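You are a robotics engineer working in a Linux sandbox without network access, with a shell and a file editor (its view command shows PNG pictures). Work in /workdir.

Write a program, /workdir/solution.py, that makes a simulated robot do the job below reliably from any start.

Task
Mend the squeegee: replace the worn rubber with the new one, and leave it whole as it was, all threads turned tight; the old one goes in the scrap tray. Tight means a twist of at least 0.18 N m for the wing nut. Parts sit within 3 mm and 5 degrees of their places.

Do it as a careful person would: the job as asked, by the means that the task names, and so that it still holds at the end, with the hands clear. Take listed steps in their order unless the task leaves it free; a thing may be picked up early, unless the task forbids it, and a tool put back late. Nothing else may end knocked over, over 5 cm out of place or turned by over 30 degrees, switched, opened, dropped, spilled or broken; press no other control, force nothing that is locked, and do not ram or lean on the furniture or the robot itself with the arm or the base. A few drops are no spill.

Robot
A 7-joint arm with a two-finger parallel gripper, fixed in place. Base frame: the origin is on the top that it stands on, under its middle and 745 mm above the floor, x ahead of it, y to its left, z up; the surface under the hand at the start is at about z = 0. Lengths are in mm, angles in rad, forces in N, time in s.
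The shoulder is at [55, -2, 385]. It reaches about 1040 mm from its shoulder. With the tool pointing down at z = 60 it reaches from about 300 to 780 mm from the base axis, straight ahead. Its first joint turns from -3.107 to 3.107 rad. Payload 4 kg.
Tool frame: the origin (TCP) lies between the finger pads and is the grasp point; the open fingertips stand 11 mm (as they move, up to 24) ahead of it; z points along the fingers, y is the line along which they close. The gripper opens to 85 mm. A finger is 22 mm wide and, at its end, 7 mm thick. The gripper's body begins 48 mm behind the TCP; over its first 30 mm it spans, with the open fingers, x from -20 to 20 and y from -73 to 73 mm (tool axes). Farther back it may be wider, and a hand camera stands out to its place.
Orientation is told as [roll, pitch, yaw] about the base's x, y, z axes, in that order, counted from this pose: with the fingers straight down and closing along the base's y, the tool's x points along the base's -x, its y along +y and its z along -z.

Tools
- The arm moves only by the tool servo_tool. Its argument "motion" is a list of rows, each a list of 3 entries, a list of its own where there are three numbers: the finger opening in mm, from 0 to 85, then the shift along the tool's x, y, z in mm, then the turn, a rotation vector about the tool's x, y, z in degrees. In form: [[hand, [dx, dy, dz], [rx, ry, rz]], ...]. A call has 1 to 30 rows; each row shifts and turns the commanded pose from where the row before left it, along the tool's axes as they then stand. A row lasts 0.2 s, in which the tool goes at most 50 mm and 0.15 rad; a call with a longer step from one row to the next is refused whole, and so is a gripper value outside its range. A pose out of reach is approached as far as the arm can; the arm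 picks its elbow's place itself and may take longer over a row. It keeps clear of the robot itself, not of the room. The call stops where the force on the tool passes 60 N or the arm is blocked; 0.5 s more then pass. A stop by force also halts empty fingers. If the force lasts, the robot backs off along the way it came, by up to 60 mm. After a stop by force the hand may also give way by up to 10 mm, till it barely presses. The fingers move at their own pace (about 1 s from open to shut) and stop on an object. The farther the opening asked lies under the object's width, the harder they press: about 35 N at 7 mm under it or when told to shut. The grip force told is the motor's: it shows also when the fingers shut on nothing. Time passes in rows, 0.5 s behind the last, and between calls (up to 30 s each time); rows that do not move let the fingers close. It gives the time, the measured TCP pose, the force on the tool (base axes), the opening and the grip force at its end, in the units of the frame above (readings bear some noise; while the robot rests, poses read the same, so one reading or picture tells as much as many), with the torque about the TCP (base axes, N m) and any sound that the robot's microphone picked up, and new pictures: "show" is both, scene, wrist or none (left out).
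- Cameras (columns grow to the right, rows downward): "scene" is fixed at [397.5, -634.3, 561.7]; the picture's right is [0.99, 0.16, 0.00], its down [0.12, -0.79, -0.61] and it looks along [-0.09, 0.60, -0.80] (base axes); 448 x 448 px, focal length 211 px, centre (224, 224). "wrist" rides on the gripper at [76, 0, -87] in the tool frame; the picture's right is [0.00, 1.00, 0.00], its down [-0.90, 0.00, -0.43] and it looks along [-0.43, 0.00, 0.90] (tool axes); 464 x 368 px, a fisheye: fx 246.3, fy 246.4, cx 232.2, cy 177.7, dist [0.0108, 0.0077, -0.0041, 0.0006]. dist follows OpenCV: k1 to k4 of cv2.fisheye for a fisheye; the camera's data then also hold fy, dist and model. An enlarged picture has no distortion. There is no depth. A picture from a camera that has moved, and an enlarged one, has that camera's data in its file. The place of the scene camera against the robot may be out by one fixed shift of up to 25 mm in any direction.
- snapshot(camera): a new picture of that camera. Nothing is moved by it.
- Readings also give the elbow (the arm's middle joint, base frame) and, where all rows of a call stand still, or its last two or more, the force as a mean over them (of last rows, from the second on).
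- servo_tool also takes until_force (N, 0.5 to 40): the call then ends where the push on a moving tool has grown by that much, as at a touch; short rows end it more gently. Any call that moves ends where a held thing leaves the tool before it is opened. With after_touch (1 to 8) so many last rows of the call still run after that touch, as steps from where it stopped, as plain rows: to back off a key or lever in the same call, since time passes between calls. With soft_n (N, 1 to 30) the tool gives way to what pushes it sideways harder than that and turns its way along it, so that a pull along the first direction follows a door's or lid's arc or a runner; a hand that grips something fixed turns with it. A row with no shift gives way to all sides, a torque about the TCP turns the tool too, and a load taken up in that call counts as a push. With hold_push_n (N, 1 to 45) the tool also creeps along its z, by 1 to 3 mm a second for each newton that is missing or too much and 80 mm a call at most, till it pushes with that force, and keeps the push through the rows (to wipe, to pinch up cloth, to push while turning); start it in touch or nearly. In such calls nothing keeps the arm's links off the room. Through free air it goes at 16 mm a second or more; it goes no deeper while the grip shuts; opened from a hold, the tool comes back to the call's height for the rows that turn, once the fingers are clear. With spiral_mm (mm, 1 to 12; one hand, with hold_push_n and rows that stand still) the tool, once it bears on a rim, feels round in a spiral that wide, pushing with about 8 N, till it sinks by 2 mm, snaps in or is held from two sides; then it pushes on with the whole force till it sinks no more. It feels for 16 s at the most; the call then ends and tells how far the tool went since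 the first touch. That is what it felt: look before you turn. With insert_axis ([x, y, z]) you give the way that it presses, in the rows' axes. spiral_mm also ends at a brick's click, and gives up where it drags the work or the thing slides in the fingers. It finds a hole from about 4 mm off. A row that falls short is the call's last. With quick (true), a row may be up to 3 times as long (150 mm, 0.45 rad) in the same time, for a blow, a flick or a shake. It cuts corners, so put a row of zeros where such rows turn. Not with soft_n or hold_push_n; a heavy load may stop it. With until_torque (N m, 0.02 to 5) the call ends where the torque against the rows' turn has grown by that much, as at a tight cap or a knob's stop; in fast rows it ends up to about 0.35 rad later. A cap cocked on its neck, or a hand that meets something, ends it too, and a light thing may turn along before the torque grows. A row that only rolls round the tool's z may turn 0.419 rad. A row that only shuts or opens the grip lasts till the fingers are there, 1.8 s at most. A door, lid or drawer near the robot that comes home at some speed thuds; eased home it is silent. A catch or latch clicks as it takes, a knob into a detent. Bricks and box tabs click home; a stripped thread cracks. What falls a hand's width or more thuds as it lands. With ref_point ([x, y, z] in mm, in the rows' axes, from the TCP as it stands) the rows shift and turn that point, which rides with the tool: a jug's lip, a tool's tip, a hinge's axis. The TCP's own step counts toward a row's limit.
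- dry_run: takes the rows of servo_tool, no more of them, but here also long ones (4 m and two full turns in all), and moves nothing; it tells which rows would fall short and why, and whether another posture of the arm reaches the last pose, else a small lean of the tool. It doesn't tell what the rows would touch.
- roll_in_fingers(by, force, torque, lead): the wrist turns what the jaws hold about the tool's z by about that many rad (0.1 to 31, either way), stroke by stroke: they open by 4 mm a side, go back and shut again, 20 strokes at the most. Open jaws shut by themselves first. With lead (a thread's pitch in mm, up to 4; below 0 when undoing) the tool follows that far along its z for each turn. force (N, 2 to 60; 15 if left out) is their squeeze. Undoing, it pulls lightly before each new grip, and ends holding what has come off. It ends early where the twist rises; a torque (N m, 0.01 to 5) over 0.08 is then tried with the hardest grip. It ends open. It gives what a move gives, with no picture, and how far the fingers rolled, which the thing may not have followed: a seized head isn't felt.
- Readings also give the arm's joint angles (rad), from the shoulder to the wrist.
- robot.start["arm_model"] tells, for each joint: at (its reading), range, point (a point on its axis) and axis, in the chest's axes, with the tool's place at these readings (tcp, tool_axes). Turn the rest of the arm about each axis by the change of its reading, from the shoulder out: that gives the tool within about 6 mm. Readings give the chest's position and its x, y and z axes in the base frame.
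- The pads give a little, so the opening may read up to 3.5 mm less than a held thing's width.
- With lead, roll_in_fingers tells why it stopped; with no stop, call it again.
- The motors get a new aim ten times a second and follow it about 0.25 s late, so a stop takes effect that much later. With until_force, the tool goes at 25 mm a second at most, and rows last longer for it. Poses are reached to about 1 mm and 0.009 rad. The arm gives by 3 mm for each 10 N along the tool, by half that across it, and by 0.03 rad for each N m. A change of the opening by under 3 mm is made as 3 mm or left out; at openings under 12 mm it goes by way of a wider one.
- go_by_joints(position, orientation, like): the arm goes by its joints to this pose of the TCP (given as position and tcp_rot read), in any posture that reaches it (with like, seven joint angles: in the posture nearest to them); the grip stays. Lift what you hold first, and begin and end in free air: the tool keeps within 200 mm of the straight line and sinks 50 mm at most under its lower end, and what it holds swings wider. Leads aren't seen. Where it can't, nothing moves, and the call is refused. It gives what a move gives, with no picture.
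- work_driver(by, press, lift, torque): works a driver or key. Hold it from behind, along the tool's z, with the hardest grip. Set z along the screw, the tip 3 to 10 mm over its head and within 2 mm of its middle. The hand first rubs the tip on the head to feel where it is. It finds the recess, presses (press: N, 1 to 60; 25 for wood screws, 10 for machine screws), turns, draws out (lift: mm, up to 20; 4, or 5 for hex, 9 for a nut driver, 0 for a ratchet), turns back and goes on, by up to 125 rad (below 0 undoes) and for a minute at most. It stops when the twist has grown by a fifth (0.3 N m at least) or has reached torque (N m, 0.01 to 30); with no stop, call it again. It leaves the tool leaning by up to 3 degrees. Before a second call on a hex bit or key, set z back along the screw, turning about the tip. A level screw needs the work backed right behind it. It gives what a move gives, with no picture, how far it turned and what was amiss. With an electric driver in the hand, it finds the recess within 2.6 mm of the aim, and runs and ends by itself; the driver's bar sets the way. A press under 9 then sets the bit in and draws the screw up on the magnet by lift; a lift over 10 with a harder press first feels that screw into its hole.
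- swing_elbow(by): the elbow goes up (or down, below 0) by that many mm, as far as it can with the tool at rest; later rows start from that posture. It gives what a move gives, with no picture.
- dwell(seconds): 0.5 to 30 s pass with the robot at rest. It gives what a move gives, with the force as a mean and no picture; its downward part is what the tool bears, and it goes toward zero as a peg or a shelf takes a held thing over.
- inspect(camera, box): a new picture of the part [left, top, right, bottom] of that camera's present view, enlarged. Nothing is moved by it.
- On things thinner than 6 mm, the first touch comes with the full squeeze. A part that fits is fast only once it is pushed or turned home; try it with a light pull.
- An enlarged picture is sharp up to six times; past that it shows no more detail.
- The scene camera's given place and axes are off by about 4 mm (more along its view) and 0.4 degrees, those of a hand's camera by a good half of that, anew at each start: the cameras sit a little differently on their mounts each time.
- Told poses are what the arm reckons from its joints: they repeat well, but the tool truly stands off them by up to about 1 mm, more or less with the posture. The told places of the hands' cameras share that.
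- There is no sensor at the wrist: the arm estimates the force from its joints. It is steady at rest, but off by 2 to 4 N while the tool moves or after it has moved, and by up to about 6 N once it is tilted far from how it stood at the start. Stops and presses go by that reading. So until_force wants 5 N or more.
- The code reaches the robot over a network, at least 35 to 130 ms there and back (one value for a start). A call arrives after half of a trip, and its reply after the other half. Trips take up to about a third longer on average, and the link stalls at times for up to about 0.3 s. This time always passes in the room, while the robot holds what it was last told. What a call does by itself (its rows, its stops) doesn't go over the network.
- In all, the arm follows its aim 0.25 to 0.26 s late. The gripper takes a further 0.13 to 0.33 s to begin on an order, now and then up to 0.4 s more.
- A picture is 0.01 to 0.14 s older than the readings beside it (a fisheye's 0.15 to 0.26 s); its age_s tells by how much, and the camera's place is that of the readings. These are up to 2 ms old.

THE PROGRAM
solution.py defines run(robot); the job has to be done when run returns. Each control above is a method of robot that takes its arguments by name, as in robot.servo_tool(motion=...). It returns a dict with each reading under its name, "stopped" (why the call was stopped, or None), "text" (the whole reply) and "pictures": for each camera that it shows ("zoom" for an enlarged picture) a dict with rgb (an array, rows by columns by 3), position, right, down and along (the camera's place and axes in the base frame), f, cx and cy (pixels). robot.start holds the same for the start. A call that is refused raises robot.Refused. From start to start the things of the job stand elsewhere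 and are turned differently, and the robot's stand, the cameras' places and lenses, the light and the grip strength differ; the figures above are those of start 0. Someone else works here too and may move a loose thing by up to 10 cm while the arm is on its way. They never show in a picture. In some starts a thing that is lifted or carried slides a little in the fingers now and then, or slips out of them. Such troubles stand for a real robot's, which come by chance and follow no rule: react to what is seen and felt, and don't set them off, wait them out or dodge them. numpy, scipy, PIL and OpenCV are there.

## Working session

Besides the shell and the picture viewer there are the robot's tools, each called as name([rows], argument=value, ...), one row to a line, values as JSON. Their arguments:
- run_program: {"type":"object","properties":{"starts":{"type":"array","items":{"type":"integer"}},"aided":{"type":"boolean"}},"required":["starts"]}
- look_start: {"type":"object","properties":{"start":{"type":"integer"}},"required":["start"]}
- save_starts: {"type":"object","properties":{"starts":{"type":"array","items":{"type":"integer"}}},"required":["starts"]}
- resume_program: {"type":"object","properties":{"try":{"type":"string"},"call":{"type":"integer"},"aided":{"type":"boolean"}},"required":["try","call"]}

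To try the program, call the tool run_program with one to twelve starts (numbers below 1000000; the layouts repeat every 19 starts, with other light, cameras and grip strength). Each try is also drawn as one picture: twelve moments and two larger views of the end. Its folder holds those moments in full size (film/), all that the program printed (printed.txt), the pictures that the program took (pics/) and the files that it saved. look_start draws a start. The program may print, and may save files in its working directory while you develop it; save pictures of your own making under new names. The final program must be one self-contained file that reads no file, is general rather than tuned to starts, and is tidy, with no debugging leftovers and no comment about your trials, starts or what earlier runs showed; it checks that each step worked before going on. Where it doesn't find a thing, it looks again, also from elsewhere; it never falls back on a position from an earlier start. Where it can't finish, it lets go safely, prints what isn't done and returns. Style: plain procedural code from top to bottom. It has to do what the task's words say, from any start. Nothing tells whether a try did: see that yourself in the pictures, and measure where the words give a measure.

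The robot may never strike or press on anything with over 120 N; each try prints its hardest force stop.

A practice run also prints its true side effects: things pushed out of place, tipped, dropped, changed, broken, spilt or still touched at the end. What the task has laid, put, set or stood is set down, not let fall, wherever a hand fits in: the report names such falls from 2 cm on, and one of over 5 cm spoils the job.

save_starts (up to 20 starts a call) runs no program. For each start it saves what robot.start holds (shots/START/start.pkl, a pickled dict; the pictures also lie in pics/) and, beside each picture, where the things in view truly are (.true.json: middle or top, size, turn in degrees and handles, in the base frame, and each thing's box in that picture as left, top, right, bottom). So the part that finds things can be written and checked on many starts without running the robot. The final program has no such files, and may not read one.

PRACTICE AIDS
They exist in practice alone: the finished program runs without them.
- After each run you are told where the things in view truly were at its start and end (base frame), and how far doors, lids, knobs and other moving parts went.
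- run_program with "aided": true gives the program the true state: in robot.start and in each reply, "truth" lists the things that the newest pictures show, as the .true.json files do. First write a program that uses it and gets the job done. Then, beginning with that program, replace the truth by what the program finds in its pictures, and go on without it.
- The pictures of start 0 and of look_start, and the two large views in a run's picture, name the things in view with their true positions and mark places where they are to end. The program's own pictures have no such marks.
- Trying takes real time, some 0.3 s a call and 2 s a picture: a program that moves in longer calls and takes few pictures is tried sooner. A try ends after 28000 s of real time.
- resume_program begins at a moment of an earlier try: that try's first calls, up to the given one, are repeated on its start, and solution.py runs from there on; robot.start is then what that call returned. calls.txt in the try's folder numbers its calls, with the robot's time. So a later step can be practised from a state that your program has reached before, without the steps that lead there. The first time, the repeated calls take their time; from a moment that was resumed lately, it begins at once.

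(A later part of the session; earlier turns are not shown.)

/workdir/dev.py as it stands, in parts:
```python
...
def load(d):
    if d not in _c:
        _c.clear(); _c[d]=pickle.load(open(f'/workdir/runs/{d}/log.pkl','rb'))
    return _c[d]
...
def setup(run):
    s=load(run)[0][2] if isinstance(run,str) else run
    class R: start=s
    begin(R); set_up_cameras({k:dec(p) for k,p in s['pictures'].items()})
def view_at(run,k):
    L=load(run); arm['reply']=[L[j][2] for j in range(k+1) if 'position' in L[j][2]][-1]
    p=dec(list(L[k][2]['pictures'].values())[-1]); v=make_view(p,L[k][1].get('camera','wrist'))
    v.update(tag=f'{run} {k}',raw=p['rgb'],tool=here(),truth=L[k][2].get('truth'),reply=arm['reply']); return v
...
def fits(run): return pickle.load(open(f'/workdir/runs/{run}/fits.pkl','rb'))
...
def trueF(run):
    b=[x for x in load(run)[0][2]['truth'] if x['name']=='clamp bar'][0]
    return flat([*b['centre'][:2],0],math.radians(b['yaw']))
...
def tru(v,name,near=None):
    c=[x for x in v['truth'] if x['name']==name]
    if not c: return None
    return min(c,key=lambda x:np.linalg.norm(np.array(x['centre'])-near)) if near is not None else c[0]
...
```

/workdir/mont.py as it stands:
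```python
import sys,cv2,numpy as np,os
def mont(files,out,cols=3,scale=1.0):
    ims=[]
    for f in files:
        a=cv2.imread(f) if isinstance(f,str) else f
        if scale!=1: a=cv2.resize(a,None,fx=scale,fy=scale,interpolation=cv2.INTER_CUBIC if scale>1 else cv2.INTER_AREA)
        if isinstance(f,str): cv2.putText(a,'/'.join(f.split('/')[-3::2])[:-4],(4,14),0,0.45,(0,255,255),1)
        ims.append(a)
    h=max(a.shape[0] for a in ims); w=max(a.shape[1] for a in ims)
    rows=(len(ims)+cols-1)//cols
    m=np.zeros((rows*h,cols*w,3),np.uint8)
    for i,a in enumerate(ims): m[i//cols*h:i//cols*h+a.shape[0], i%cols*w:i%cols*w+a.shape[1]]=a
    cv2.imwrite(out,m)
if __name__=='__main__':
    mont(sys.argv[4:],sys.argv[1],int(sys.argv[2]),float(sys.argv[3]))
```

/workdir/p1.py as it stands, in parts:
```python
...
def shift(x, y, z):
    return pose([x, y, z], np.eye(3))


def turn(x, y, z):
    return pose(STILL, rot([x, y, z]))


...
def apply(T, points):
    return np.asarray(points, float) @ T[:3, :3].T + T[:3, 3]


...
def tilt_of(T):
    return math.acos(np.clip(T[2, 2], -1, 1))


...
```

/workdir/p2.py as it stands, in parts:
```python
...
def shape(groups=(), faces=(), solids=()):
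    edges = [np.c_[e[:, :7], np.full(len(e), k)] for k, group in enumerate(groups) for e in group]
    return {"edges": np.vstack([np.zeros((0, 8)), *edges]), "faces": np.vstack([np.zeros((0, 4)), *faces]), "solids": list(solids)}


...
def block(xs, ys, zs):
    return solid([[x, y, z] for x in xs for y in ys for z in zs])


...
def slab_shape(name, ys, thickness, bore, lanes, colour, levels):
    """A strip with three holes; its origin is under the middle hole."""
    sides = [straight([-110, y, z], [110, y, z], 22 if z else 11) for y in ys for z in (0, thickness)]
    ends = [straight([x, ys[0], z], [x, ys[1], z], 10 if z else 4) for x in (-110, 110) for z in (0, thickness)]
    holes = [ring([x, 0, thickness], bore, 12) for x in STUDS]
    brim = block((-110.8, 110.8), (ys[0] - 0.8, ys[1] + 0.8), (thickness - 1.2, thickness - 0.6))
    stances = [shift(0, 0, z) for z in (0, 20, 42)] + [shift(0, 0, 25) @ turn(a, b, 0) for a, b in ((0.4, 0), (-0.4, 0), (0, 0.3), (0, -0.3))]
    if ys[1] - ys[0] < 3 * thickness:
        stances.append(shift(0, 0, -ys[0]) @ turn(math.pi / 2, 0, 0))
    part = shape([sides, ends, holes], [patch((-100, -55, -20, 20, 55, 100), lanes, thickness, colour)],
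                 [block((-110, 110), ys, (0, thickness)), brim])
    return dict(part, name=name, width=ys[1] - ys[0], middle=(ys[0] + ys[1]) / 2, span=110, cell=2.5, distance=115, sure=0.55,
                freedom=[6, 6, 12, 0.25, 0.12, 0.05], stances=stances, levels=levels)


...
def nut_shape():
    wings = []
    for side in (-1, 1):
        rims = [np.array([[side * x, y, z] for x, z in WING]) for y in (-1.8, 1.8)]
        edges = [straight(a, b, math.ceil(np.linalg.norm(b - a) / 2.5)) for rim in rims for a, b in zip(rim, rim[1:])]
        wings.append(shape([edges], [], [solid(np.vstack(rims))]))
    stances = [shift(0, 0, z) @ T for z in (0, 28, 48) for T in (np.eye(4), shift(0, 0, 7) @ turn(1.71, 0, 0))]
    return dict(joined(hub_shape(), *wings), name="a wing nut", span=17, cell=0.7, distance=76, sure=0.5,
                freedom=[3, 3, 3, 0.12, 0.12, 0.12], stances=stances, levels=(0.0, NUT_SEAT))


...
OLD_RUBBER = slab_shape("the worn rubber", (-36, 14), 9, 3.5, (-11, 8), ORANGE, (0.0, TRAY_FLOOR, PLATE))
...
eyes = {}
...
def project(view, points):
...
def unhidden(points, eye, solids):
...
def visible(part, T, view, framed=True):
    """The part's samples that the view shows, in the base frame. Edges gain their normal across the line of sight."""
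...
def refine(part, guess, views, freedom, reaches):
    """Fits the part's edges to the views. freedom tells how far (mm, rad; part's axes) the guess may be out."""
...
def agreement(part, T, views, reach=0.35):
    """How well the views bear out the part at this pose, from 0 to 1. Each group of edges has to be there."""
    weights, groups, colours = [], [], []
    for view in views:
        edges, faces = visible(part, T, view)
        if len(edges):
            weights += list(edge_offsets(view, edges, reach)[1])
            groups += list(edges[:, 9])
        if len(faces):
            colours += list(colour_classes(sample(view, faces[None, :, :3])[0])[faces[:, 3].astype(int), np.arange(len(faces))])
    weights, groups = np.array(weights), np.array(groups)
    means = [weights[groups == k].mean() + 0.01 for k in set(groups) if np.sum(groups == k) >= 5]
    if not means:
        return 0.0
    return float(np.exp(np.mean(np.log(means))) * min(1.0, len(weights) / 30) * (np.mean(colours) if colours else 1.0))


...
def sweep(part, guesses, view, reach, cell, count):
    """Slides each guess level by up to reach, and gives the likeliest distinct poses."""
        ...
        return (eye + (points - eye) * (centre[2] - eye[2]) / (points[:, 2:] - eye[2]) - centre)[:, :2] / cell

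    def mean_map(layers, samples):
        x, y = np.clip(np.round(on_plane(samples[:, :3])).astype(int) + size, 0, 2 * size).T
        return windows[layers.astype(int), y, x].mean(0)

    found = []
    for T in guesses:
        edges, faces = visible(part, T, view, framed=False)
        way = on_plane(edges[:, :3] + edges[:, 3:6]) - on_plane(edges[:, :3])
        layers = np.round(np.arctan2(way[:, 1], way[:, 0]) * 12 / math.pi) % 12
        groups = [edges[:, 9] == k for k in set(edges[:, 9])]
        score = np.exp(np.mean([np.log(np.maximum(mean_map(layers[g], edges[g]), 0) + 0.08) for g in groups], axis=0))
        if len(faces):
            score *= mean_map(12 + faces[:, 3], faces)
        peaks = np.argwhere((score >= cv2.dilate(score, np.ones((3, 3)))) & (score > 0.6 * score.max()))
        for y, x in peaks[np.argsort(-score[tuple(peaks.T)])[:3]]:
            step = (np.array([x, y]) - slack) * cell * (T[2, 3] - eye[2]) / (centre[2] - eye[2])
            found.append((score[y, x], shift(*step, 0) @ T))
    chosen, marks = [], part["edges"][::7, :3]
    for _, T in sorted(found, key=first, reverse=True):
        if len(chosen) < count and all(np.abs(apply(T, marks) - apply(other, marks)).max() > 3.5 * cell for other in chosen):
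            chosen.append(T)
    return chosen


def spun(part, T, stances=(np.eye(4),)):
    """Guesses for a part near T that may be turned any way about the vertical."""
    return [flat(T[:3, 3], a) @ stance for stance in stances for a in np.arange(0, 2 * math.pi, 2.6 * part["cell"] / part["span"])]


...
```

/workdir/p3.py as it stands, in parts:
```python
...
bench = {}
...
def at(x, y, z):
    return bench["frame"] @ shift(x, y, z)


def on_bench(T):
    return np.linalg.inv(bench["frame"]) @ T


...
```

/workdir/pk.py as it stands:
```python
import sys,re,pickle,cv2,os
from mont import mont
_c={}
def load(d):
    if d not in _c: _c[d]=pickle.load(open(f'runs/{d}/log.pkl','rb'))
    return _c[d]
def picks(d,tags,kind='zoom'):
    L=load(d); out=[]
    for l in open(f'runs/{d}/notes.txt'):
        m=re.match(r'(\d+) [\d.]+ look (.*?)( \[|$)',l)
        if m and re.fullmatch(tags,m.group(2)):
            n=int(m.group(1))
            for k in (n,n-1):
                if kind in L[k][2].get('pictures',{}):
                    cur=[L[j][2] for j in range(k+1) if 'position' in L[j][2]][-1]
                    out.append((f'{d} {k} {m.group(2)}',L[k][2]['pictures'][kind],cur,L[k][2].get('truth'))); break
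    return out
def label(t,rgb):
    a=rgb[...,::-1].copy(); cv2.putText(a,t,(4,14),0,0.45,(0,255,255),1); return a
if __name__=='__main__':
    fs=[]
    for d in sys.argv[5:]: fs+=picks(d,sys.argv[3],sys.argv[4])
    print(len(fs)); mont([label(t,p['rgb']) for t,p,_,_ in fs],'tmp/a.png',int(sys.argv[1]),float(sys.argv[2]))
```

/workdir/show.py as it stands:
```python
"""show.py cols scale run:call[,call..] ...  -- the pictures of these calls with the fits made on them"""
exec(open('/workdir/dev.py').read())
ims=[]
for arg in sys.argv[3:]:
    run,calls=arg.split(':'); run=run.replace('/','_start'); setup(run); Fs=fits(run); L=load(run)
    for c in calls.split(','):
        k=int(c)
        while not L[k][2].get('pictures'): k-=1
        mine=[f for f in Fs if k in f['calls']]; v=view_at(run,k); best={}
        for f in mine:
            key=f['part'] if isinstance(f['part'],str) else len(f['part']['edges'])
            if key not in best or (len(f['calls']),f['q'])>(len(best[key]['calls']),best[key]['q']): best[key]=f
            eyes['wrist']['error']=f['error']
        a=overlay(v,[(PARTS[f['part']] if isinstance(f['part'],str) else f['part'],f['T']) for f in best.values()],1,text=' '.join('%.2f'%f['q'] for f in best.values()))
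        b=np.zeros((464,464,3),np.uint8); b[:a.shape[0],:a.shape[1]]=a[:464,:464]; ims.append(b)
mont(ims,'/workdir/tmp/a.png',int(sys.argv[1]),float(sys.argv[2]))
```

```bash
cd /workdir && cat > t19.py <<'EOF'
exec(open('/workdir/dev.py').read())
import re,glob
for d in sorted(glob.glob('runs/%s_*'%sys.argv[1])):
    run=os.path.basename(d); L=load(run); F=trueF(run); Fs=fits(run); F=[f['frame'] for f in Fs if f['frame'] is not None][-1]
    lines=open(d+'/notes.txt').read().split('\n')
    for l in lines:
        if 'FORCED DROP' in l or 'rake' in l and 0:
            k=int(l.split()[0]); name=[n for n in ('wing nut','clamp bar','worn rubber','new rubber') if n in l][0]
            before=None
            for j in range(k+2,min(k+40,len(L))):
                tr=L[j][2].get('truth')
                if tr and L[j][2].get('pictures'):
                    c=[(np.round(apply(np.linalg.inv(F),x['centre'])).astype(int).tolist(),x.get('tilt')) for x in tr if x['name']==name]
                    c=[x for x in c if not (abs(x[0][1])<3 and x[0][2]>50 and name=='wing nut')]
                    if c: print(run[4:],k,l.split('DROP')[1][-38:],'->',c); break
EOF
python3 t19.py 013; grep -c . runs/013_start115/printed.txt; tail -12 runs/013_start115/printed.txt | cut -c1-300
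```

```text
start114 139 wing nut <56.6 -42.4 59.1 y164.2 t0.6> -> [([56, -48, 9], 0)]
start114 485 wing nut <22.5 -22.9 59.2 y-74.2 t0.5> -> [([59, -105, 6], 98), ([-30, -103, 6], 98)]
start114 775 ing nut <-11.2 -29.0 58.6 y172.7 t0.5> -> [([59, -105, 6], 98), ([-11, -28, 42], 0)]
start114 819 wing nut <-41.7 -9.5 58.9 y179.6 t0.1> -> [([59, -105, 6], 98), ([-40, -11, 54], 0)]
start114 869  wing nut <58.2 -7.7 64.7 y175.4 t0.2> -> [([59, -105, 6], 98), ([58, -29, 38], 114)]
start114 934  wing nut <54.4 -44.6 64.5 y14.9 t0.5> -> [([59, -105, 6], 98), ([75, -54, 6], 98)]
start114 1074 ing nut <24.6 -24.4 65.0 y-150.2 t0.2> -> [([46, -111, 5], 114), ([25, -22, 42], 0)]
start114 1118  wing nut <18.8 -7.7 58.9 y-63.0 t0.2> -> [([46, -111, 5], 114), ([18, -6, 54], 0)]
start114 1168 ing nut <-39.1 -50.3 59.2 y-82.0 t0.4> -> [([46, -111, 5], 114), ([-59, -53, 6], 98)]
start115 129 wing nut <-41.6 -48.3 63.8 y68.1 t0.1> -> [([-41, -46, 9], 0)]
start115 1022 ing nut <23.5 -33.1 64.0 y-159.9 t0.3> -> [([-41, -46, 9], 0), ([23, -34, 42], 0)]
start115 1066 wing nut <40.5 -45.1 58.4 y144.9 t0.4> -> [([-41, -46, 9], 0), ([25, -65, 6], 98)]
start116 132  wing nut <29.7 -31.4 64.7 y25.6 t0.3> -> [([30, -33, 42], 0)]
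start116 176  wing nut <46.1 -15.7 64.7 y16.4 t0.4> -> [([46, -23, 42], 0)]
start116 226 wing nut <32.5 -42.3 58.2 y177.0 t0.4> -> [([36, -43, 9], 0)]
start116 340  wing nut <1.0 -40.7 59.5 y137.5 t0.3> -> [([-19, -59, 5], 114)]
start116 466  wing nut <7.8 -35.5 64.9 y115.4 t0.2> -> [([-15, -48, 5], 114)]
start116 1202 wing nut <37.4 -23.0 64.3 y124.4 t0.6> -> [([-15, -48, 5], 114), ([33, -55, 9], 180)]
start117 129 wing nut <41.3 -46.2 59.2 y167.8 t0.5> -> [([42, -43, 9], 0)]
start117 420 ing nut <-16.3 -23.5 58.8 y-29.3 t0.1> -> [([56, -141, 6], 98), ([-17, -23, 42], 0)]
start117 464 ing nut <-47.1 -40.8 58.1 y142.7 t0.3> -> [([56, -141, 6], 98), ([-62, -42, 9], 0)]
start117 534 wing nut <-5.4 -46.3 65.1 y100.9 t0.5> -> [([56, -141, 6], 98), ([-8, -45, 13], 54)]
start117 607  wing nut <53.0 -35.8 58.9 y46.1 t0.3> -> [([56, -141, 6], 98), ([54, -33, 42], 0)]
start117 651 ing nut <-45.3 -34.1 57.7 y175.4 t0.5> -> [([56, -141, 6], 98), ([-56, -44, 9], 0)]
start117 740 wing nut <-7.3 -41.4 58.8 y-65.7 t0.4> -> [([56, -141, 6], 98), ([17, -46, 6], 98)]
start122 131  wing nut <52.4 -43.5 59.7 y75.0 t0.4> -> [([29, -47, 6], 98)]
start122 1169 ing nut <29.6 -27.9 59.6 y-131.7 t0.6> -> [([22, -60, 9], 180), ([28, -28, 42], 0)]
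start122 1213 wing nut <-27.6 -30.8 58.8 y12.1 t0.4> -> [([22, -60, 9], 180), ([-25, -33, 42], 0)]
start122 1257 wing nut <36.6 -16.3 58.9 y139.2 t0.6> -> [([20, -74, 5], 114), ([23, -39, 6], 98)]
start123 134 wing nut <-24.7 -28.8 57.6 y25.2 t0.3> -> [([-22, -31, 42], 0)]
start123 178 ng nut <-16.6 -34.8 58.2 y-110.3 t0.2> -> [([-16, -35, 42], 0)]
start123 222 wing nut <-27.1 -41.9 59.4 y59.0 t0.3> -> [([-17, -45, 9], 0)]
start123 307 a wing nut <-12.8 3.3 64.7 y66.9 t0.4> -> [([-17, 22, 33], 0)]
start123 560  wing nut <22.1 -50.4 64.6 y83.3 t0.1> -> [([-18, 23, 33], 0), ([22, -47, 13], 50)]
start123 639  wing nut <0.9 -38.8 59.7 y141.3 t0.4> -> [([-18, 23, 33], 0), ([-19, -51, 5], 114)]
start123 956 wing nut <37.4 -14.1 59.6 y-77.4 t0.4> -> [([-18, 23, 33], 0), ([61, -107, 6], 98), ([43, -23, 46], 55)]
start123 1012 wing nut <19.9 -25.6 65.1 y139.3 t0.3> -> [([-18, 23, 33], 0), ([61, -107, 6], 98), ([31, -30, 42], 0)]
start123 1062 wing nut <4.2 -39.0 65.0 y-153.1 t0.4> -> [([-18, 23, 33], 0), ([61, -107, 6], 98), ([22, -35, 9], 0)]
start132 137 ng nut <-36.0 -49.6 65.5 y-115.4 t0.4> -> [([-30, -42, 9], 0)]
start132 789  a wing nut <41.3 7.1 59.5 y73.9 t0.1> -> [([-30, -42, 9], 0), ([44, 8, 54], 0)]
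start132 839 ing nut <-34.8 -27.8 64.5 y159.1 t0.5> -> [([-30, -42, 9], 0), ([-32, -29, 42], 0)]
start132 883 wing nut <54.5 -31.9 65.3 y-28.5 t0.5> -> [([-30, -42, 9], 0), ([38, -43, 9], 0)]
start132 1070 wing nut <47.5 -22.9 65.4 y-80.2 t0.4> -> [([-30, -42, 9], 0), ([47, -25, 45], 27)]
start132 1120 wing nut <38.1 -33.6 58.8 y179.7 t0.1> -> [([-30, -42, 9], 0), ([41, -38, 9], 0)]
start209 303 clamp bar <19.1 -35.9 58.5 y-2.8 t0.1> -> [([18, -75, 6], 180)]
start209 345 clamp bar <30.6 -55.7 58.5 y-1.1 t0.2> -> [([32, -52, 6], 180)]
start209 381 clamp bar <22.4 -40.8 59.2 y-1.7 t0.1> -> [([23, -78, 6], 180)]
start209 417  clamp bar <14.5 -26.8 59.3 y1.1 t0.2> -> [([18, -30, 36], 169)]
start209 462 rn rubber <261.1 4.4 59.8 y-10.0 t0.3> -> [([259, -8, 21], 7)]
start209 525 worn rubber <38.1 6.8 58.9 y-6.3 t0.3> -> [([33, -27, 22], 49)]
start210 294  clamp bar <14.6 -27.6 59.1 y0.7 t0.2> -> [([12, -24, 38], 7)]
start210 339 clamp bar <24.6 -44.8 58.2 y-0.3 t0.1> -> [([24, -47, 6], 0)]
start210 375  clamp bar <9.0 -17.2 59.1 y-2.6 t0.2> -> [([9, -22, 38], 10)]
start210 420 clamp bar <11.9 -22.8 57.3 y-2.7 t0.3> -> [([11, -29, 36], 10)]
start210 465 worn rubber <55.5 6.7 58.4 y-0.2 t0.1> -> [([45, -6, 49], 90)]
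start211 298  clamp bar <20.4 -36.4 58.4 y1.5 t0.6> -> [([20, -71, 6], 180)]
start211 340 he clamp bar <5.9 -9.7 58.5 y2.0 t0.2> -> [([7, -15, 39], 178)]
start211 407  clamp bar <21.8 -40.2 59.3 y0.6 t0.2> -> [([21, -60, 12], 90)]
start217 299 clamp bar <29.8 -55.4 58.4 y-1.3 t0.1> -> [([30, -58, 6], 0)]
start217 377 clamp bar <14.4 -25.8 59.3 y-1.0 t0.1> -> [([17, -64, 6], 180)]
start217 419  clamp bar <13.4 -24.5 59.1 y1.4 t0.2> -> [([12, -23, 38], 170)]
start217 464 worn rubber <130.0 7.3 59.5 y7.0 t0.2> -> [([133, 1, 43], 14)]
start217 574  worn rubber <76.0 2.6 58.8 y9.9 t0.1> -> [([90, -24, 32], 39)]
start220 445 clamp bar <24.5 -45.0 59.4 y-1.3 t0.0> -> [([29, -80, 6], 180)]
start220 490 clamp bar <11.6 -21.4 59.2 y-1.5 t0.1> -> [([14, -26, 37], 169)]
start220 535 clamp bar <16.1 -28.9 58.1 y-0.3 t0.2> -> [([16, -75, 6], 0)]
start220 586 clamp bar <24.2 -43.8 58.7 y-1.3 t0.1> -> [([28, -51, 6], 0)]
start220 622 orn rubber <253.0 5.0 59.1 y-3.6 t0.0> -> [([259, -4, 21], 7)]
start220 676 worn rubber <169.4 8.5 58.9 y3.3 t0.4> -> [([204, 7, 27], 10)]
start220 745 new rubber <-28.4 -2.9 59.1 y0.3 t0.1> -> [([-24, -39, 17], 33)]
1
Stopped, because dev limit. Not done: take off the wing nuts, take off the clamp bar, put the worn rubber in the tray, fit the new rubber, fit the clamp bar, tighten the first nut, tighten the second nut, tighten the third nut, check the squeegee.
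```

```bash
cd /workdir && grep -n -A14 "^465 " runs/013_start210/notes.txt | cut -c1-170 | head -30; grep -n -A12 "^574 " runs/013_start217/notes.txt | cut -c1-170 | head -20; python3 - <<'EOF'
exec(open('/workdir/dev.py').read())
for run,k in (('013_start210',465),('013_start217',574)):
    L=load(run); print(run,[j for j in range(k,k+45) if L[j][2].get('pictures')])
EOF
```

```text
158:465 833 FORCED DROP the worn rubber <55.5 6.7 58.4 y-0.2 t0.1>
159-468 838 LOST the worn rubber <56.3 4.4 33.0 y-0.3 t0.0>
160-474 844 study the scrap tray = (0.82 <321.1 4.6 0.0 y180.0 t0.0>) err [0.9, 1.4, -0.5] yaw -0 tilt 0
161-474 844 > transfer the worn rubber (<321.1 -6.4 4.0 y180.0 t0.0> <321.1 15.6 4.0 y-0.0 t0.0>)
162-492 863  study the worn rubber = (0.43 <-2.4 57.4 43.5 y-179.3 t9.5>) err [-47.8, 74.8, -2.1] yaw 0 tilt 90
163-492 863  SEARCH the worn rubber <56.3 4.4 33.0 y-0.3 t0.0>
164-495 868  candidate <-3.5 72.2 31.0 y1.1 t19.9>
165-501 876  study the worn rubber = (0.43 <-0.5 56.6 36.8 y174.8 t24.2>) err [-44.3, 74.5, -12.6] yaw -6 tilt 90
166-501 876  candidate <0.1 60.6 24.9 y172.8 t7.9>
167-507 882  study the worn rubber = (0.4 <0.9 54.1 33.4 y179.3 t3.2>) err [-43.6, 71.0, -11.1] yaw -1 tilt 90
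168-521 919      STOP  (REACH: row 5 (row 5: the arm would meet the robot's body; short by 16.0 mm and 0.07 rad)) p [-55.2, 253.2, 231.4] F [0.8, 0.8, 0.0] Tz 0.01 w 85.0
169-522 921      STOP  (REACH: row 1 (row 1: the arm would meet the robot's body; short by 18.0 mm and 0.087 rad)) p [-55.0, 253.6, 231.4] F [0.8, 0.8, 0.1] Tz 0.01 w 85.
170-522 922  go_to <-544.8 14.1 229.7 y90.0 t177.1> = False p [-55.0, 253.6, 231.4] F [0.8, 0.8, 0.1] Tz 0.01 w 85.0 j [1.3, 0.4, -0.9, 2.2, 0.4, 0.8, -1.1]
171-524 923 TRY FAILED the worn rubber can't be found
190:574 1031 FORCED DROP the worn rubber <76.0 2.6 58.8 y9.9 t0.1>
191-577 1035 LOST the worn rubber <75.9 2.6 33.0 y9.8 t0.0>
192-583 1042 study the scrap tray = (0.49 <325.5 3.8 -0.0 y-0.6 t0.0>) err [0.8, -2.0, -0.5] yaw 0 tilt 0
193-583 1042 > transfer the worn rubber (<325.6 14.8 4.0 y-0.6 t0.0> <325.4 -7.2 4.0 y179.4 t0.0>)
194-595 1054  study the worn rubber = (0.38 <14.2 69.2 24.0 y-0.1 t0.0>) err [76.0, -81.9, -3.5] yaw -5 tilt 39
195-595 1054  SEARCH the worn rubber <75.9 2.6 33.0 y9.8 t0.0>
196-598 1060  candidate <-4.5 59.4 27.1 y-1.0 t30.2>
197-604 1068  study the worn rubber = (0.42 <-1.3 74.2 23.6 y0.8 t21.0>) err [92.0, -89.2, -0.3] yaw -4 tilt 39
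198-604 1068  candidate <-3.3 59.6 24.5 y-176.4 t16.5>
199-610 1074  study the worn rubber = (0.46 <-0.4 70.0 34.4 y-0.2 t2.6>) err [90.8, -82.9, 7.3] yaw -5 tilt 39
200-613 1080  candidate <-40.9 75.4 19.3 y-1.4 t5.5>
201-625 1094  study the worn rubber = (0.42 <1.2 56.8 30.2 y-179.4 t6.2>) err [89.1, -92.0, 1.5] yaw -4 tilt 39
202-625 1094  candidate <-22.6 94.9 -14.8 y-0.6 t10.8>
013_start210 [471, 474, 477, 480, 483, 486, 489, 492, 495, 498, 501, 504, 507]
013_start217 [580, 583, 586, 589, 592, 595, 598, 601, 604, 607, 610, 613, 616]
```

```bash
cd /workdir && python3 show.py 3 0.75 013/210:477,480,495 013/217:586,589,598
```

```text
(no output)
```

View /workdir/tmp/a.png

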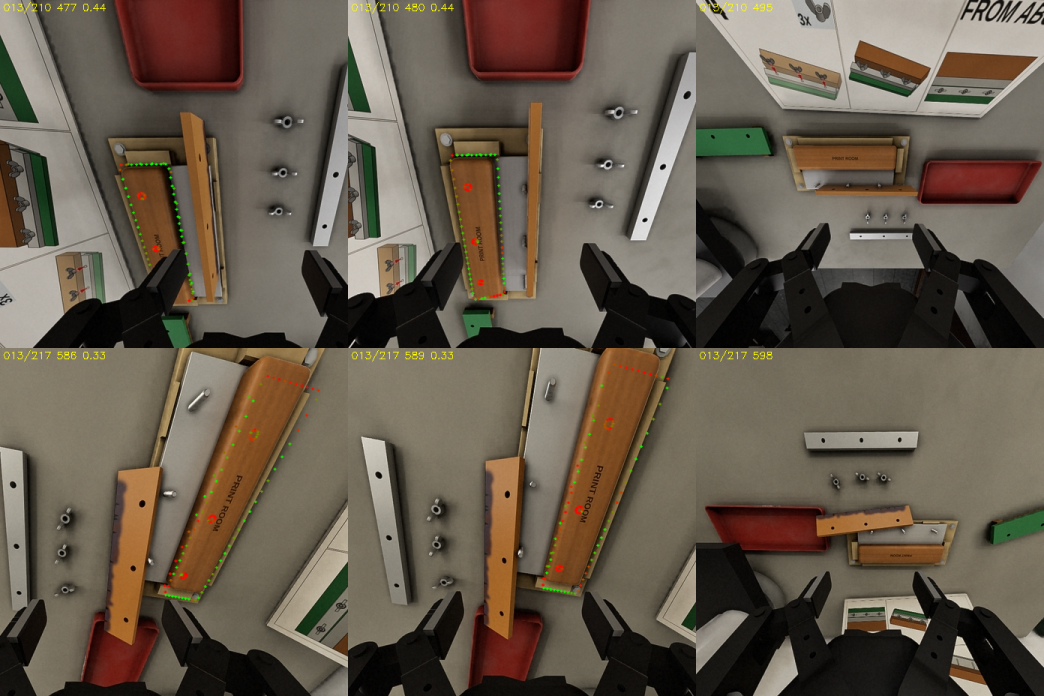

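```bash
cd /workdir && for i in 1 2 3; do cp p$i.py old/p${i}_v13.py; done && python3 - <<'EOF'
import re
s=open('p2.py').read()
old=s[s.index("    stances = [shift(0, 0, z) for z in (0, 20, 42)] + ["):s.index("    part = shape([sides, ends, holes]")]
new='''    leans = [turn(a * side, b * side, 0) for a, b in ((0.45, 0), (0.75, 0), (1.05, 0), (1.57, 0), (0, 0.25)) for side in (-1, 1)]
    stances = [shift(0, 0, z) for z in (0, 20, 42)] + [shift(0, 0, z) @ T @ shift(0, -np.mean(ys), 0) for T in leans for z in (14, 30, 46)]
'''
s=s.replace(old,new)
s=s.replace('''    stances = [shift(0, 0, z) @ T for z in (0, 28, 48) for T in (np.eye(4), shift(0, 0, 7) @ turn(1.71, 0, 0))]
''','''    stances = [shift(0, 0, level + z) @ turn(a, 0, 0) for level in (0, 28, 48) for z, a in ((0, 0), (7, 1.71), (10, 2.0), (18.5, math.pi))]
''')
s=s.replace('''    if not means:
        return 0.0
''','''    if not means or len(part["faces"]) and not colours:
        return 0.0
''')
s=s.replace('''    for _, T in sorted(found, key=first, reverse=True):
        if len(chosen) < count and all(np.abs(apply(T, marks) - apply(other, marks)).max() > 3.5 * cell for other in chosen):
            chosen.append(T)
    return chosen
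''','''    for _, T in sorted(found, key=first, reverse=True):
        if len(chosen) < count and all(np.abs(apply(T, marks) - apply(other, marks)).max() > 3.5 * cell for other in chosen):
            chosen += [T] if unhidden(apply(T, marks), eye, view["hidden"]).mean() > 0.4 else []
    return chosen
''')
open('p2.py','w').write(s)
EOF
cat > t20.py <<'EOF'
exec(open('/workdir/dev.py').read())
HANDLE=block((-112,112),(30,100),(-50,58))
for run,k,part in (('013_start210',495,OLD_RUBBER),('013_start217',598,OLD_RUBBER)):
    setup(run); Fs=fits(run); eyes['wrist']['error']=Fs[-1]['error']; F=Fs[-1]['frame']; bench.update(frame=F,things=[])
    v=view_at(run,k); v['hidden']+=[HANDLE@np.linalg.inv(F)]
    tr=tru(v,'worn rubber'); print('truth',apply(np.linalg.inv(F),tr['centre']),tr.get('tilt'))
    tile=at(56 if '210' in run else 76,4,0); cell=1.4*part['cell']; t0=time.time()
    c=sweep(part,spun(part,tile,part['stances']),v,50*cell,cell,16); t1=time.time()
    out=[]
    for T in c:
        R=refine(part,T,[v],part['freedom'],np.geomspace(1.3*cell,0.4,7)); out.append((agreement(part,R,[v],0.6),R,T))
    for q,R,T in out: print('  %.2f'%q,apply(on_bench(R),[0,-11,4.5]),'tilt %.0f <- %.0f'%(math.degrees(tilt_of(R)),math.degrees(tilt_of(T))))
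    print(t1-t0,time.time()-t1)
EOF
python3 t20.py
```

```text
truth [45.33 -5.7  49.  ] 90
  0.00 [45.87 -7.28 42.64] tilt 95 <- 90
  0.00 [45.17 -7.18 42.63] tilt 95 <- 90
  0.00 [50.84 -8.46 32.5 ] tilt 89 <- 90
  0.00 [51.03 -8.48 32.22] tilt 89 <- 90
  0.00 [46.82 -8.58 22.53] tilt 86 <- 90
  0.00 [ 52.4  -10.73  11.41] tilt 81 <- 90
  0.00 [ 10.02 102.68  46.74] tilt 91 <- 90
  0.00 [ -0.02 112.12  54.05] tilt 90 <- 90
  0.00 [ -3.15 105.71  31.89] tilt 94 <- 90
  0.00 [ -6.05 105.75  25.91] tilt 96 <- 90
  0.22 [11.17 95.17 44.25] tilt 93 <- 90
  0.00 [  9.54 111.16  27.35] tilt 90 <- 90
  0.21 [ 6.99 90.65 51.16] tilt 88 <- 90
  0.00 [ -4.46 102.73  42.85] tilt 94 <- 90
  0.00 [  1.92 103.55  37.36] tilt 89 <- 90
  0.00 [  3.15 112.11  20.75] tilt 93 <- 90
3.2786176204681396 0.12388944625854492
truth [ 90.34 -23.56  32.  ] 39
  0.00 [72.9   7.5  34.65] tilt 95 <- 90
  0.00 [71.87  6.88 35.91] tilt 94 <- 90
  0.00 [57.96  6.99 10.45] tilt 85 <- 90
  0.00 [76.82 10.12 43.38] tilt 86 <- 90
  0.00 [-11.8  -32.79  30.71] tilt 90 <- 90
  0.00 [76.43 10.17 42.99] tilt 86 <- 90
  0.00 [-14.23 -34.74  31.67] tilt 85 <- 90
  0.00 [ 7.44 83.48 49.5 ] tilt 83 <- 90
  0.06 [141.04 -31.31  16.95] tilt 88 <- 90
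  0.00 [-34.87 -33.6   13.87] tilt 88 <- 90
  0.00 [-7.19 35.31 30.96] tilt 87 <- 90
  0.00 [-10.41 -33.36   7.92] tilt 88 <- 90
  0.00 [63.31  6.13 12.41] tilt 89 <- 90
  0.00 [250.49  53.21  24.01] tilt 93 <- 90
  0.00 [143.05 -37.83  14.31] tilt 88 <- 90
  0.00 [-28.88 -11.98  11.36] tilt 88 <- 90
3.208193063735962 0.12583613395690918
```

```bash
cd /workdir && python3 - <<'EOF'
s=open('p2.py').read()
s=s.replace('''        edges, faces = visible(part, T, view, framed=False)
        way =''','''        edges, faces = visible(part, T, view, framed=False)
        if len(part["faces"]) and not len(faces):
            continue
        way =''')
open('p2.py','w').write(s)
EOF
python3 t20.py
```

```text
truth [45.33 -5.7  49.  ] 90
  0.69 [43.59 -7.5  59.38] tilt 97 <- 90
  0.66 [ 61.45 -22.63  14.86] tilt 96 <- 90
  0.51 [ 66.56 -26.09  20.41] tilt 88 <- 90
  0.69 [ 50.41 -15.06  35.11] tilt 95 <- 90
  0.62 [ 24.74 -19.44  23.5 ] tilt 96 <- 90
  0.51 [ 49.51 -19.42  27.05] tilt 92 <- 90
  0.59 [ 25.6  -18.63  26.81] tilt 97 <- 90
  0.50 [ 42.86 -13.76  47.03] tilt 93 <- 90
  0.55 [ 21.16 -25.18  25.46] tilt 91 <- 90
  0.52 [ 25.46 -20.88  37.8 ] tilt 91 <- 90
  0.36 [10.82 65.38 48.59] tilt 21 <- 14
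  0.69 [ 24.57 -19.34  47.63] tilt 98 <- 90
  0.61 [ 65.68 -23.62  36.39] tilt 97 <- 90
  0.37 [13.98 80.78 57.07] tilt 88 <- 90
  0.44 [-6.99 65.49 52.12] tilt 17 <- 14
  0.39 [103.6  -25.16  23.49] tilt 95 <- 90
3.0870931148529053 0.1555161476135254
truth [ 90.34 -23.56  32.  ] 39
  0.32 [-4.58 52.14 50.41] tilt 23 <- 14
  0.55 [-5.99 59.07 51.88] tilt 9 <- 14
  0.29 [17.07 49.48 56.68] tilt 14 <- 14
  0.29 [13.49 54.82 59.12] tilt 9 <- 14
  0.30 [ 3.36 53.07 44.09] tilt 29 <- 26
  0.28 [-4.94 51.37 51.33] tilt 13 <- 14
  0.36 [-5.46 71.77 53.66] tilt 12 <- 14
  0.32 [14.79 56.08 57.77] tilt 13 <- 14
  0.39 [10.99 62.37 62.76] tilt 14 <- 14
  0.00 [ 8.22 69.78 46.17] tilt 73 <- 60
  0.27 [ 3.06 62.04 47.18] tilt 40 <- 43
  0.35 [10.01 51.35 57.97] tilt 13 <- 26
  0.26 [ 2.44 54.28 47.68] tilt 31 <- 43
  0.00 [-6.94 62.27 25.23] tilt 21 <- 14
  0.22 [ 0.99 58.6  46.33] tilt 47 <- 43
  0.00 [11.29 64.09 47.82] tilt 84 <- 90
3.4366984367370605 0.12551617622375488
```

```bash
cd /workdir && python3 - <<'EOF'
s=open('p2.py').read()
s=s.replace('''            chosen += [T] if unhidden(apply(T, marks), eye, view["hidden"]).mean() > 0.4 else []
''','''            chosen.append(T)
''')
open('p2.py','w').write(s)
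s=open('t20.py').read()
s=s.replace("v['hidden']+=[HANDLE@np.linalg.inv(F)]","""m=np.zeros(v['rgb'].shape[:2],np.uint8); cv2.fillConvexPoly(m,cv2.convexHull(project(v,apply(F,list(itertools.product((-115,115),(28,100),(24,52))))).astype(np.int32)),1); v['rgb']=np.where(m[...,None],v['rgb'][...,::-1],v['rgb'])""")
open('t20.py','w').write(s)
EOF
python3 t20.py
```

```text
truth [45.33 -5.7  49.  ] 90
  0.69 [43.59 -7.5  59.38] tilt 97 <- 90
  0.66 [ 61.45 -22.63  14.86] tilt 96 <- 90
  0.51 [ 66.56 -26.09  20.41] tilt 88 <- 90
  0.69 [ 50.41 -15.06  35.11] tilt 95 <- 90
  0.62 [ 24.74 -19.44  23.5 ] tilt 96 <- 90
  0.51 [ 49.51 -19.42  27.05] tilt 92 <- 90
  0.59 [ 25.6  -18.63  26.81] tilt 97 <- 90
  0.50 [ 42.86 -13.76  47.03] tilt 93 <- 90
  0.55 [ 21.16 -25.18  25.46] tilt 91 <- 90
  0.52 [ 25.46 -20.88  37.8 ] tilt 91 <- 90
  0.69 [ 24.57 -19.34  47.63] tilt 98 <- 90
  0.61 [ 65.68 -23.62  36.39] tilt 97 <- 90
  0.39 [103.6  -25.16  23.49] tilt 95 <- 90
  0.49 [-9.62 -0.37 61.43] tilt 63 <- 60
  0.43 [-4.65 -9.41 42.63] tilt 61 <- 60
  0.44 [-6.24 -6.07 36.88] tilt 62 <- 60
3.3400282859802246 0.14455080032348633
truth [ 90.34 -23.56  32.  ] 39
  0.42 [120.83  16.75  12.59] tilt 92 <- 90
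  0.80 [87.69 -4.99 33.85] tilt 73 <- 60
  0.28 [101.15  -6.64  46.48] tilt 68 <- 60
  0.72 [91.58 -6.5  42.39] tilt 73 <- 60
  0.66 [110.12  11.8   17.94] tilt 98 <- 90
  0.41 [ 90.61 -24.47  31.64] tilt 30 <- 26
  0.86 [82.56  5.56 21.79] tilt 103 <- 90
  0.52 [119.06   9.13  38.16] tilt 95 <- 90
  0.25 [112.67  12.71  13.03] tilt 102 <- 90
  0.79 [84.73  9.14  8.08] tilt 103 <- 90
  0.85 [104.12  -4.    34.42] tilt 77 <- 60
  0.69 [92.53 -7.11 46.12] tilt 73 <- 60
  0.29 [93.81 -1.23 26.36] tilt 67 <- 60
  0.34 [ 88.32 -17.59  36.25] tilt 46 <- 43
  0.69 [100.18   1.59  17.77] tilt 70 <- 60
  0.26 [120.11  17.04   3.35] tilt 97 <- 90
3.1523447036743164 0.14217877388000488
```

```bash
cd /workdir && sed -n 59,64p runs/013_start114/notes.txt | cut -c1-330; python3 - <<'EOF'
exec(open('/workdir/dev.py').read())
L=load('013_start114')
for k in range(190,198):
    n,kw,r=L[k]; print(k,n,len(kw.get('motion',[])),kw.get('until_force'),r['position'],r['contact_force'],np.round(r['joint angles'],2),r['elbow'],r['stopped'])
print(L[0][2]['arm_model']['range'])
EOF
grep -h "lower" runs/01[23]_*/notes.txt | grep -v "t180.0>\|t17[0-9]" | sed 's/.*lower//' | cut -c1-170 | awk '{print}' | head -40
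```

```text
190 310  > stand_nut a wing nut <45.0 -126.0 0.0 y-0.0 t0.0>
190 310       lifted way 15.0 16 <37.1 -113.3 57.9 y-60.0 t118.1>
194 316       STOP row 4: touch () p [397.1, -347.1, 48.5] F [5.0, -2.7, 5.0] Tz -0.55 w 34.6 j [-0.2, 1.4, 0.3, 2.4, -0.4, -1.3, -0.6]
194 317   lower <37.1 -113.3 23.9 y-60.0 t118.1> = 24.65 p [397.1, -347.1, 48.5] F [5.0, -2.7, 5.0] Tz -0.55 w 34.6 j [-0.2, 1.4, 0.3, 2.4, -0.4, -1.3, -0.6]
195 317      STOP row 3: touch () p [397.0, -346.6, 45.5] F [1.8, -1.2, 0.8] Tz -0.21 w 34.6 j [-0.2, 1.4, 0.3, 2.4, -0.4, -1.3, -0.6]
197 320  stand_nut = None
190 servo_tool 4 None [415.5, -325.2, 55.2] [-0.3, -0.6, -2.4] [-0.89  0.99 -0.12  1.56 -0.04  0.75 -0.72] [276.0, -276.1, 617.0] None
191 servo_tool 16 None [397.7, -347.1, 58.6] [-0.4, -2.1, 0.9] [-0.2   1.44  0.33  2.39 -0.47 -1.45 -0.68] [468.0, -89.0, 440.1] None
192 servo_tool 2 None [397.4, -345.5, 48.2] [1.2, -0.9, 21.8] [-0.23  1.4   0.34  2.38 -0.39 -1.38 -0.66] [462.7, -98.9, 455.0] None
193 servo_tool 1 None [395.2, -347.1, 47.4] [8.8, -0.2, 46.6] [-0.22  1.41  0.32  2.37 -0.44 -1.38 -0.66] [465.0, -94.0, 449.0] None
194 servo_tool 27 6 [397.1, -347.1, 48.5] [5.0, -2.7, 5.0] [-0.22  1.39  0.32  2.37 -0.43 -1.35 -0.63] [462.9, -97.1, 460.0] stopped in row 4: the force on the tool changed by as much as was asked; the commanded pose now lies on the row's line, as far along as the tool got
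195 servo_tool 7 7 [397.0, -346.6, 45.5] [1.8, -1.2, 0.8] [-0.23  1.37  0.32  2.37 -0.4  -1.32 -0.62] [460.0, -101.2, 467.1] stopped in row 3: the force on the tool changed by as much as was asked; the commanded pose now lies on the row's line, as far along as the tool got
196 servo_tool 1 None [396.6, -346.8, 45.6] [0.8, -2.9, 2.2] [-0.23  1.37  0.32  2.37 -0.4  -1.32 -0.62] [460.1, -99.8, 467.1] None
197 servo_tool 2 None [388.3, -330.8, 81.7] [2.1, -1.0, -2.6] [-0.2   1.29  0.32  2.47 -0.41 -1.34 -0.63] [456.1, -87.1, 498.0] None
[[-3.05433, 3.05433], [-2.19911, 2.19911], [-3.05433, 3.05433], [0.03491, 2.53073], [-3.05433, 3.05433], [-2.04204, 2.04204], [-3.05433, 3.05433]]
 <15.9 -105.1 23.0 y-0.0 t118.1> = 0.6 p [376.6, -339.3, 23.6] F [-1.7, -0.8, 2.4] Tz 0.2 w 34.5 j [-1.6, 1.4, -0.2, 2.0, 1.4, -0.9, 0.3]
 <36.2 -11.9 49.1 y-0.0 t161.7> = 0.09 p [495.4, 204.5, 49.2] F [-2.1, -1.0, 0.4] Tz -0.35 w 47.6 j [0.3, 1.1, -0.1, 1.4, -0.0, 1.0, -0.4]
 <180.0 -105.1 24.1 y-30.0 t118.1> = 9.77 p [657.6, 176.2, 33.9] F [1.7, -1.6, 4.1] Tz -0.03 w 34.4 j [0.3, 1.3, 0.0, 2.0, -0.0, -1.3, -0.0]
 <37.1 -113.3 23.9 y-60.0 t118.1> = 24.65 p [397.1, -347.1, 48.5] F [5.0, -2.7, 5.0] Tz -0.55 w 34.6 j [-0.2, 1.4, 0.3, 2.4, -0.4, -1.3, -0.6]
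 <90.5 -104.4 22.4 y-0.0 t118.1> = 0.66 p [451.2, -338.3, 23.1] F [-1.5, 0.1, 0.7] Tz 0.16 w 34.6 j [-1.6, 1.4, -0.4, 1.9, 1.2, -0.7, 0.4]
 <31.5 -104.5 22.4 y-0.0 t118.1> = 1.06 p [392.1, -338.7, 23.5] F [-0.6, 0.8, -0.7] Tz -0.15 w 34.6 j [-1.8, 1.5, -0.5, 2.0, 1.4, -0.5, 0.4]
 <107.7 -104.5 23.9 y-0.0 t118.1> = 0.74 p [468.1, -338.4, 24.6] F [-2.7, 1.2, 0.8] Tz -0.11 w 34.6 j [-1.8, 1.7, -0.8, 1.9, 0.9, -0.3, 0.9]
 <107.4 -105.3 23.2 y-0.0 t118.1> = 0.41 p [467.9, -339.7, 23.6] F [1.3, 1.4, 1.1] Tz -0.14 w 34.6 j [-1.9, 1.8, -1.0, 1.9, 0.4, -0.2, 1.5]
 <119.2 -108.1 23.0 y-0.0 t118.1> = 0.45 p [479.6, -341.7, 23.5] F [-1.6, 2.1, 0.4] Tz -0.28 w 34.6 j [-1.9, 1.8, -1.0, 1.9, 0.4, -0.2, 1.5]
 <83.8 -105.0 22.8 y-0.0 t118.1> = 0.17 p [544.0, 110.5, 23.0] F [-2.9, 3.4, 2.4] Tz -0.33 w 34.3 j [0.6, 1.5, 0.1, 2.3, -0.4, -1.6, -0.4]
 <33.1 -111.5 28.8 y30.0 t162.8> = -0.02 p [393.5, 102.7, 28.8] F [-0.3, -1.5, -1.4] Tz 0.01 w 34.4 j [0.1, 1.0, -0.1, 2.5, 0.0, -0.6, 0.3]
 <46.5 -123.7 23.0 y60.0 t118.1> = 1.36 p [405.8, 90.4, 24.4] F [2.1, -0.9, -1.2] Tz 0.1 w 34.4 j [-1.2, 1.6, -0.6, 2.2, 1.3, -0.3, 0.9]
 <32.7 -127.6 22.5 y-30.0 t118.1> = -0.0 p [492.5, -262.5, 22.5] F [2.5, -2.4, 5.7] Tz 0.48 w 34.4 j [-0.4, 1.5, 0.2, 2.3, -0.0, -1.7, -0.2]
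 <87.3 -96.8 25.9 y-30.0 t151.6> = 0.48 p [547.3, -231.9, 26.4] F [1.4, -1.0, 0.4] Tz 0.22 w 34.4 j [-0.4, 1.0, -0.0, 2.0, -0.2, -0.4, 0.1]
 <99.0 -100.8 35.7 y-60.0 t168.6> = 0.89 p [558.4, -234.9, 36.6] F [1.2, -0.3, 0.3] Tz 0.14 w 3.6 j [-0.2, 1.0, 0.3, 1.7, -0.3, 0.4, -0.4]
 <86.1 -95.9 29.7 y-30.0 t151.3> = -0.02 p [545.2, -230.4, 29.7] F [3.0, -0.9, 0.2] Tz 0.04 w 3.6 j [-0.5, 1.0, -0.1, 2.0, -0.3, -0.4, 0.2]
 <84.1 -105.4 22.4 y-0.0 t118.1> = -1.28 p [494.5, -289.1, 21.1] F [0.5, -1.5, 7.0] Tz 0.39 w 34.4 j [-1.8, 1.7, -0.9, 2.0, 0.5, -0.4, 1.4]
 <33.7 -105.5 22.0 y-0.0 t118.1> = 0.16 p [443.8, -289.3, 22.2] F [2.3, -1.3, 2.1] Tz 0.38 w 34.4 j [-1.9, 1.8, -0.9, 2.1, 0.4, -0.3, 1.6]
 <87.5 -104.9 22.8 y-0.0 t118.1> = 1.87 p [592.9, 111.2, 24.7] F [-3.2, 0.5, 2.1] Tz -0.42 w 34.4 j [-0.9, 1.7, -0.9, 2.0, 0.4, -0.4, 1.4]
 <35.1 -105.6 23.6 y-0.0 t118.1> = 1.31 p [556.4, 73.4, 24.9] F [-4.4, 0.3, 1.1] Tz -0.51 w 34.4 j [-1.0, 1.7, -0.8, 2.0, 0.7, -0.4, 1.2]
 <96.5 -105.0 21.6 y-0.0 t118.1> = 2.1 p [599.7, 117.8, 23.7] F [-3.0, -1.3, 2.3] Tz -0.27 w 34.4 j [-0.9, 1.8, -0.9, 1.9, 0.3, -0.4, 1.5]
 <45.6 -104.4 21.5 y-0.0 t118.1> = 0.89 p [563.2, 82.1, 22.4] F [-3.1, -0.7, 0.5] Tz -0.26 w 34.4 j [-1.1, 1.8, -0.9, 2.0, 0.3, -0.3, 1.7]
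 <123.8 -97.0 22.8 y-30.0 t118.1> = 16.01 p [611.9, 141.8, 38.8] F [-4.0, -1.2, 4.7] Tz -0.06 w 34.4 j [0.0, 1.4, -0.3, 2.2, 0.1, -1.4, 0.3]
 <-47.6 -183.1 22.9 y-178.6 t168.0> = 10.48 p [538.2, 417.6, 33.4] F [0.1, -1.4, 1.3] Tz 0.16 w 48.4 j [0.7, 1.1, -0.2, 1.3, 0.5, 0.7, -1.1]
 <29.7 -111.1 22.0 y-0.0 t118.1> = -1.41 p [395.4, 389.0, 20.6] F [-0.1, 0.0, 2.2] Tz 0.14 w 34.4 j [-0.3, 1.6, -0.8, 2.0, 1.0, -0.3, 0.8]
 <32.0 -166.2 22.8 y-30.0 t118.1> = -0.5 p [450.4, 390.6, 22.3] F [-0.3, 0.0, 0.7] Tz 0.11 w 34.4 j [0.4, 1.4, -0.2, 2.1, 0.5, -1.3, 0.4]
```

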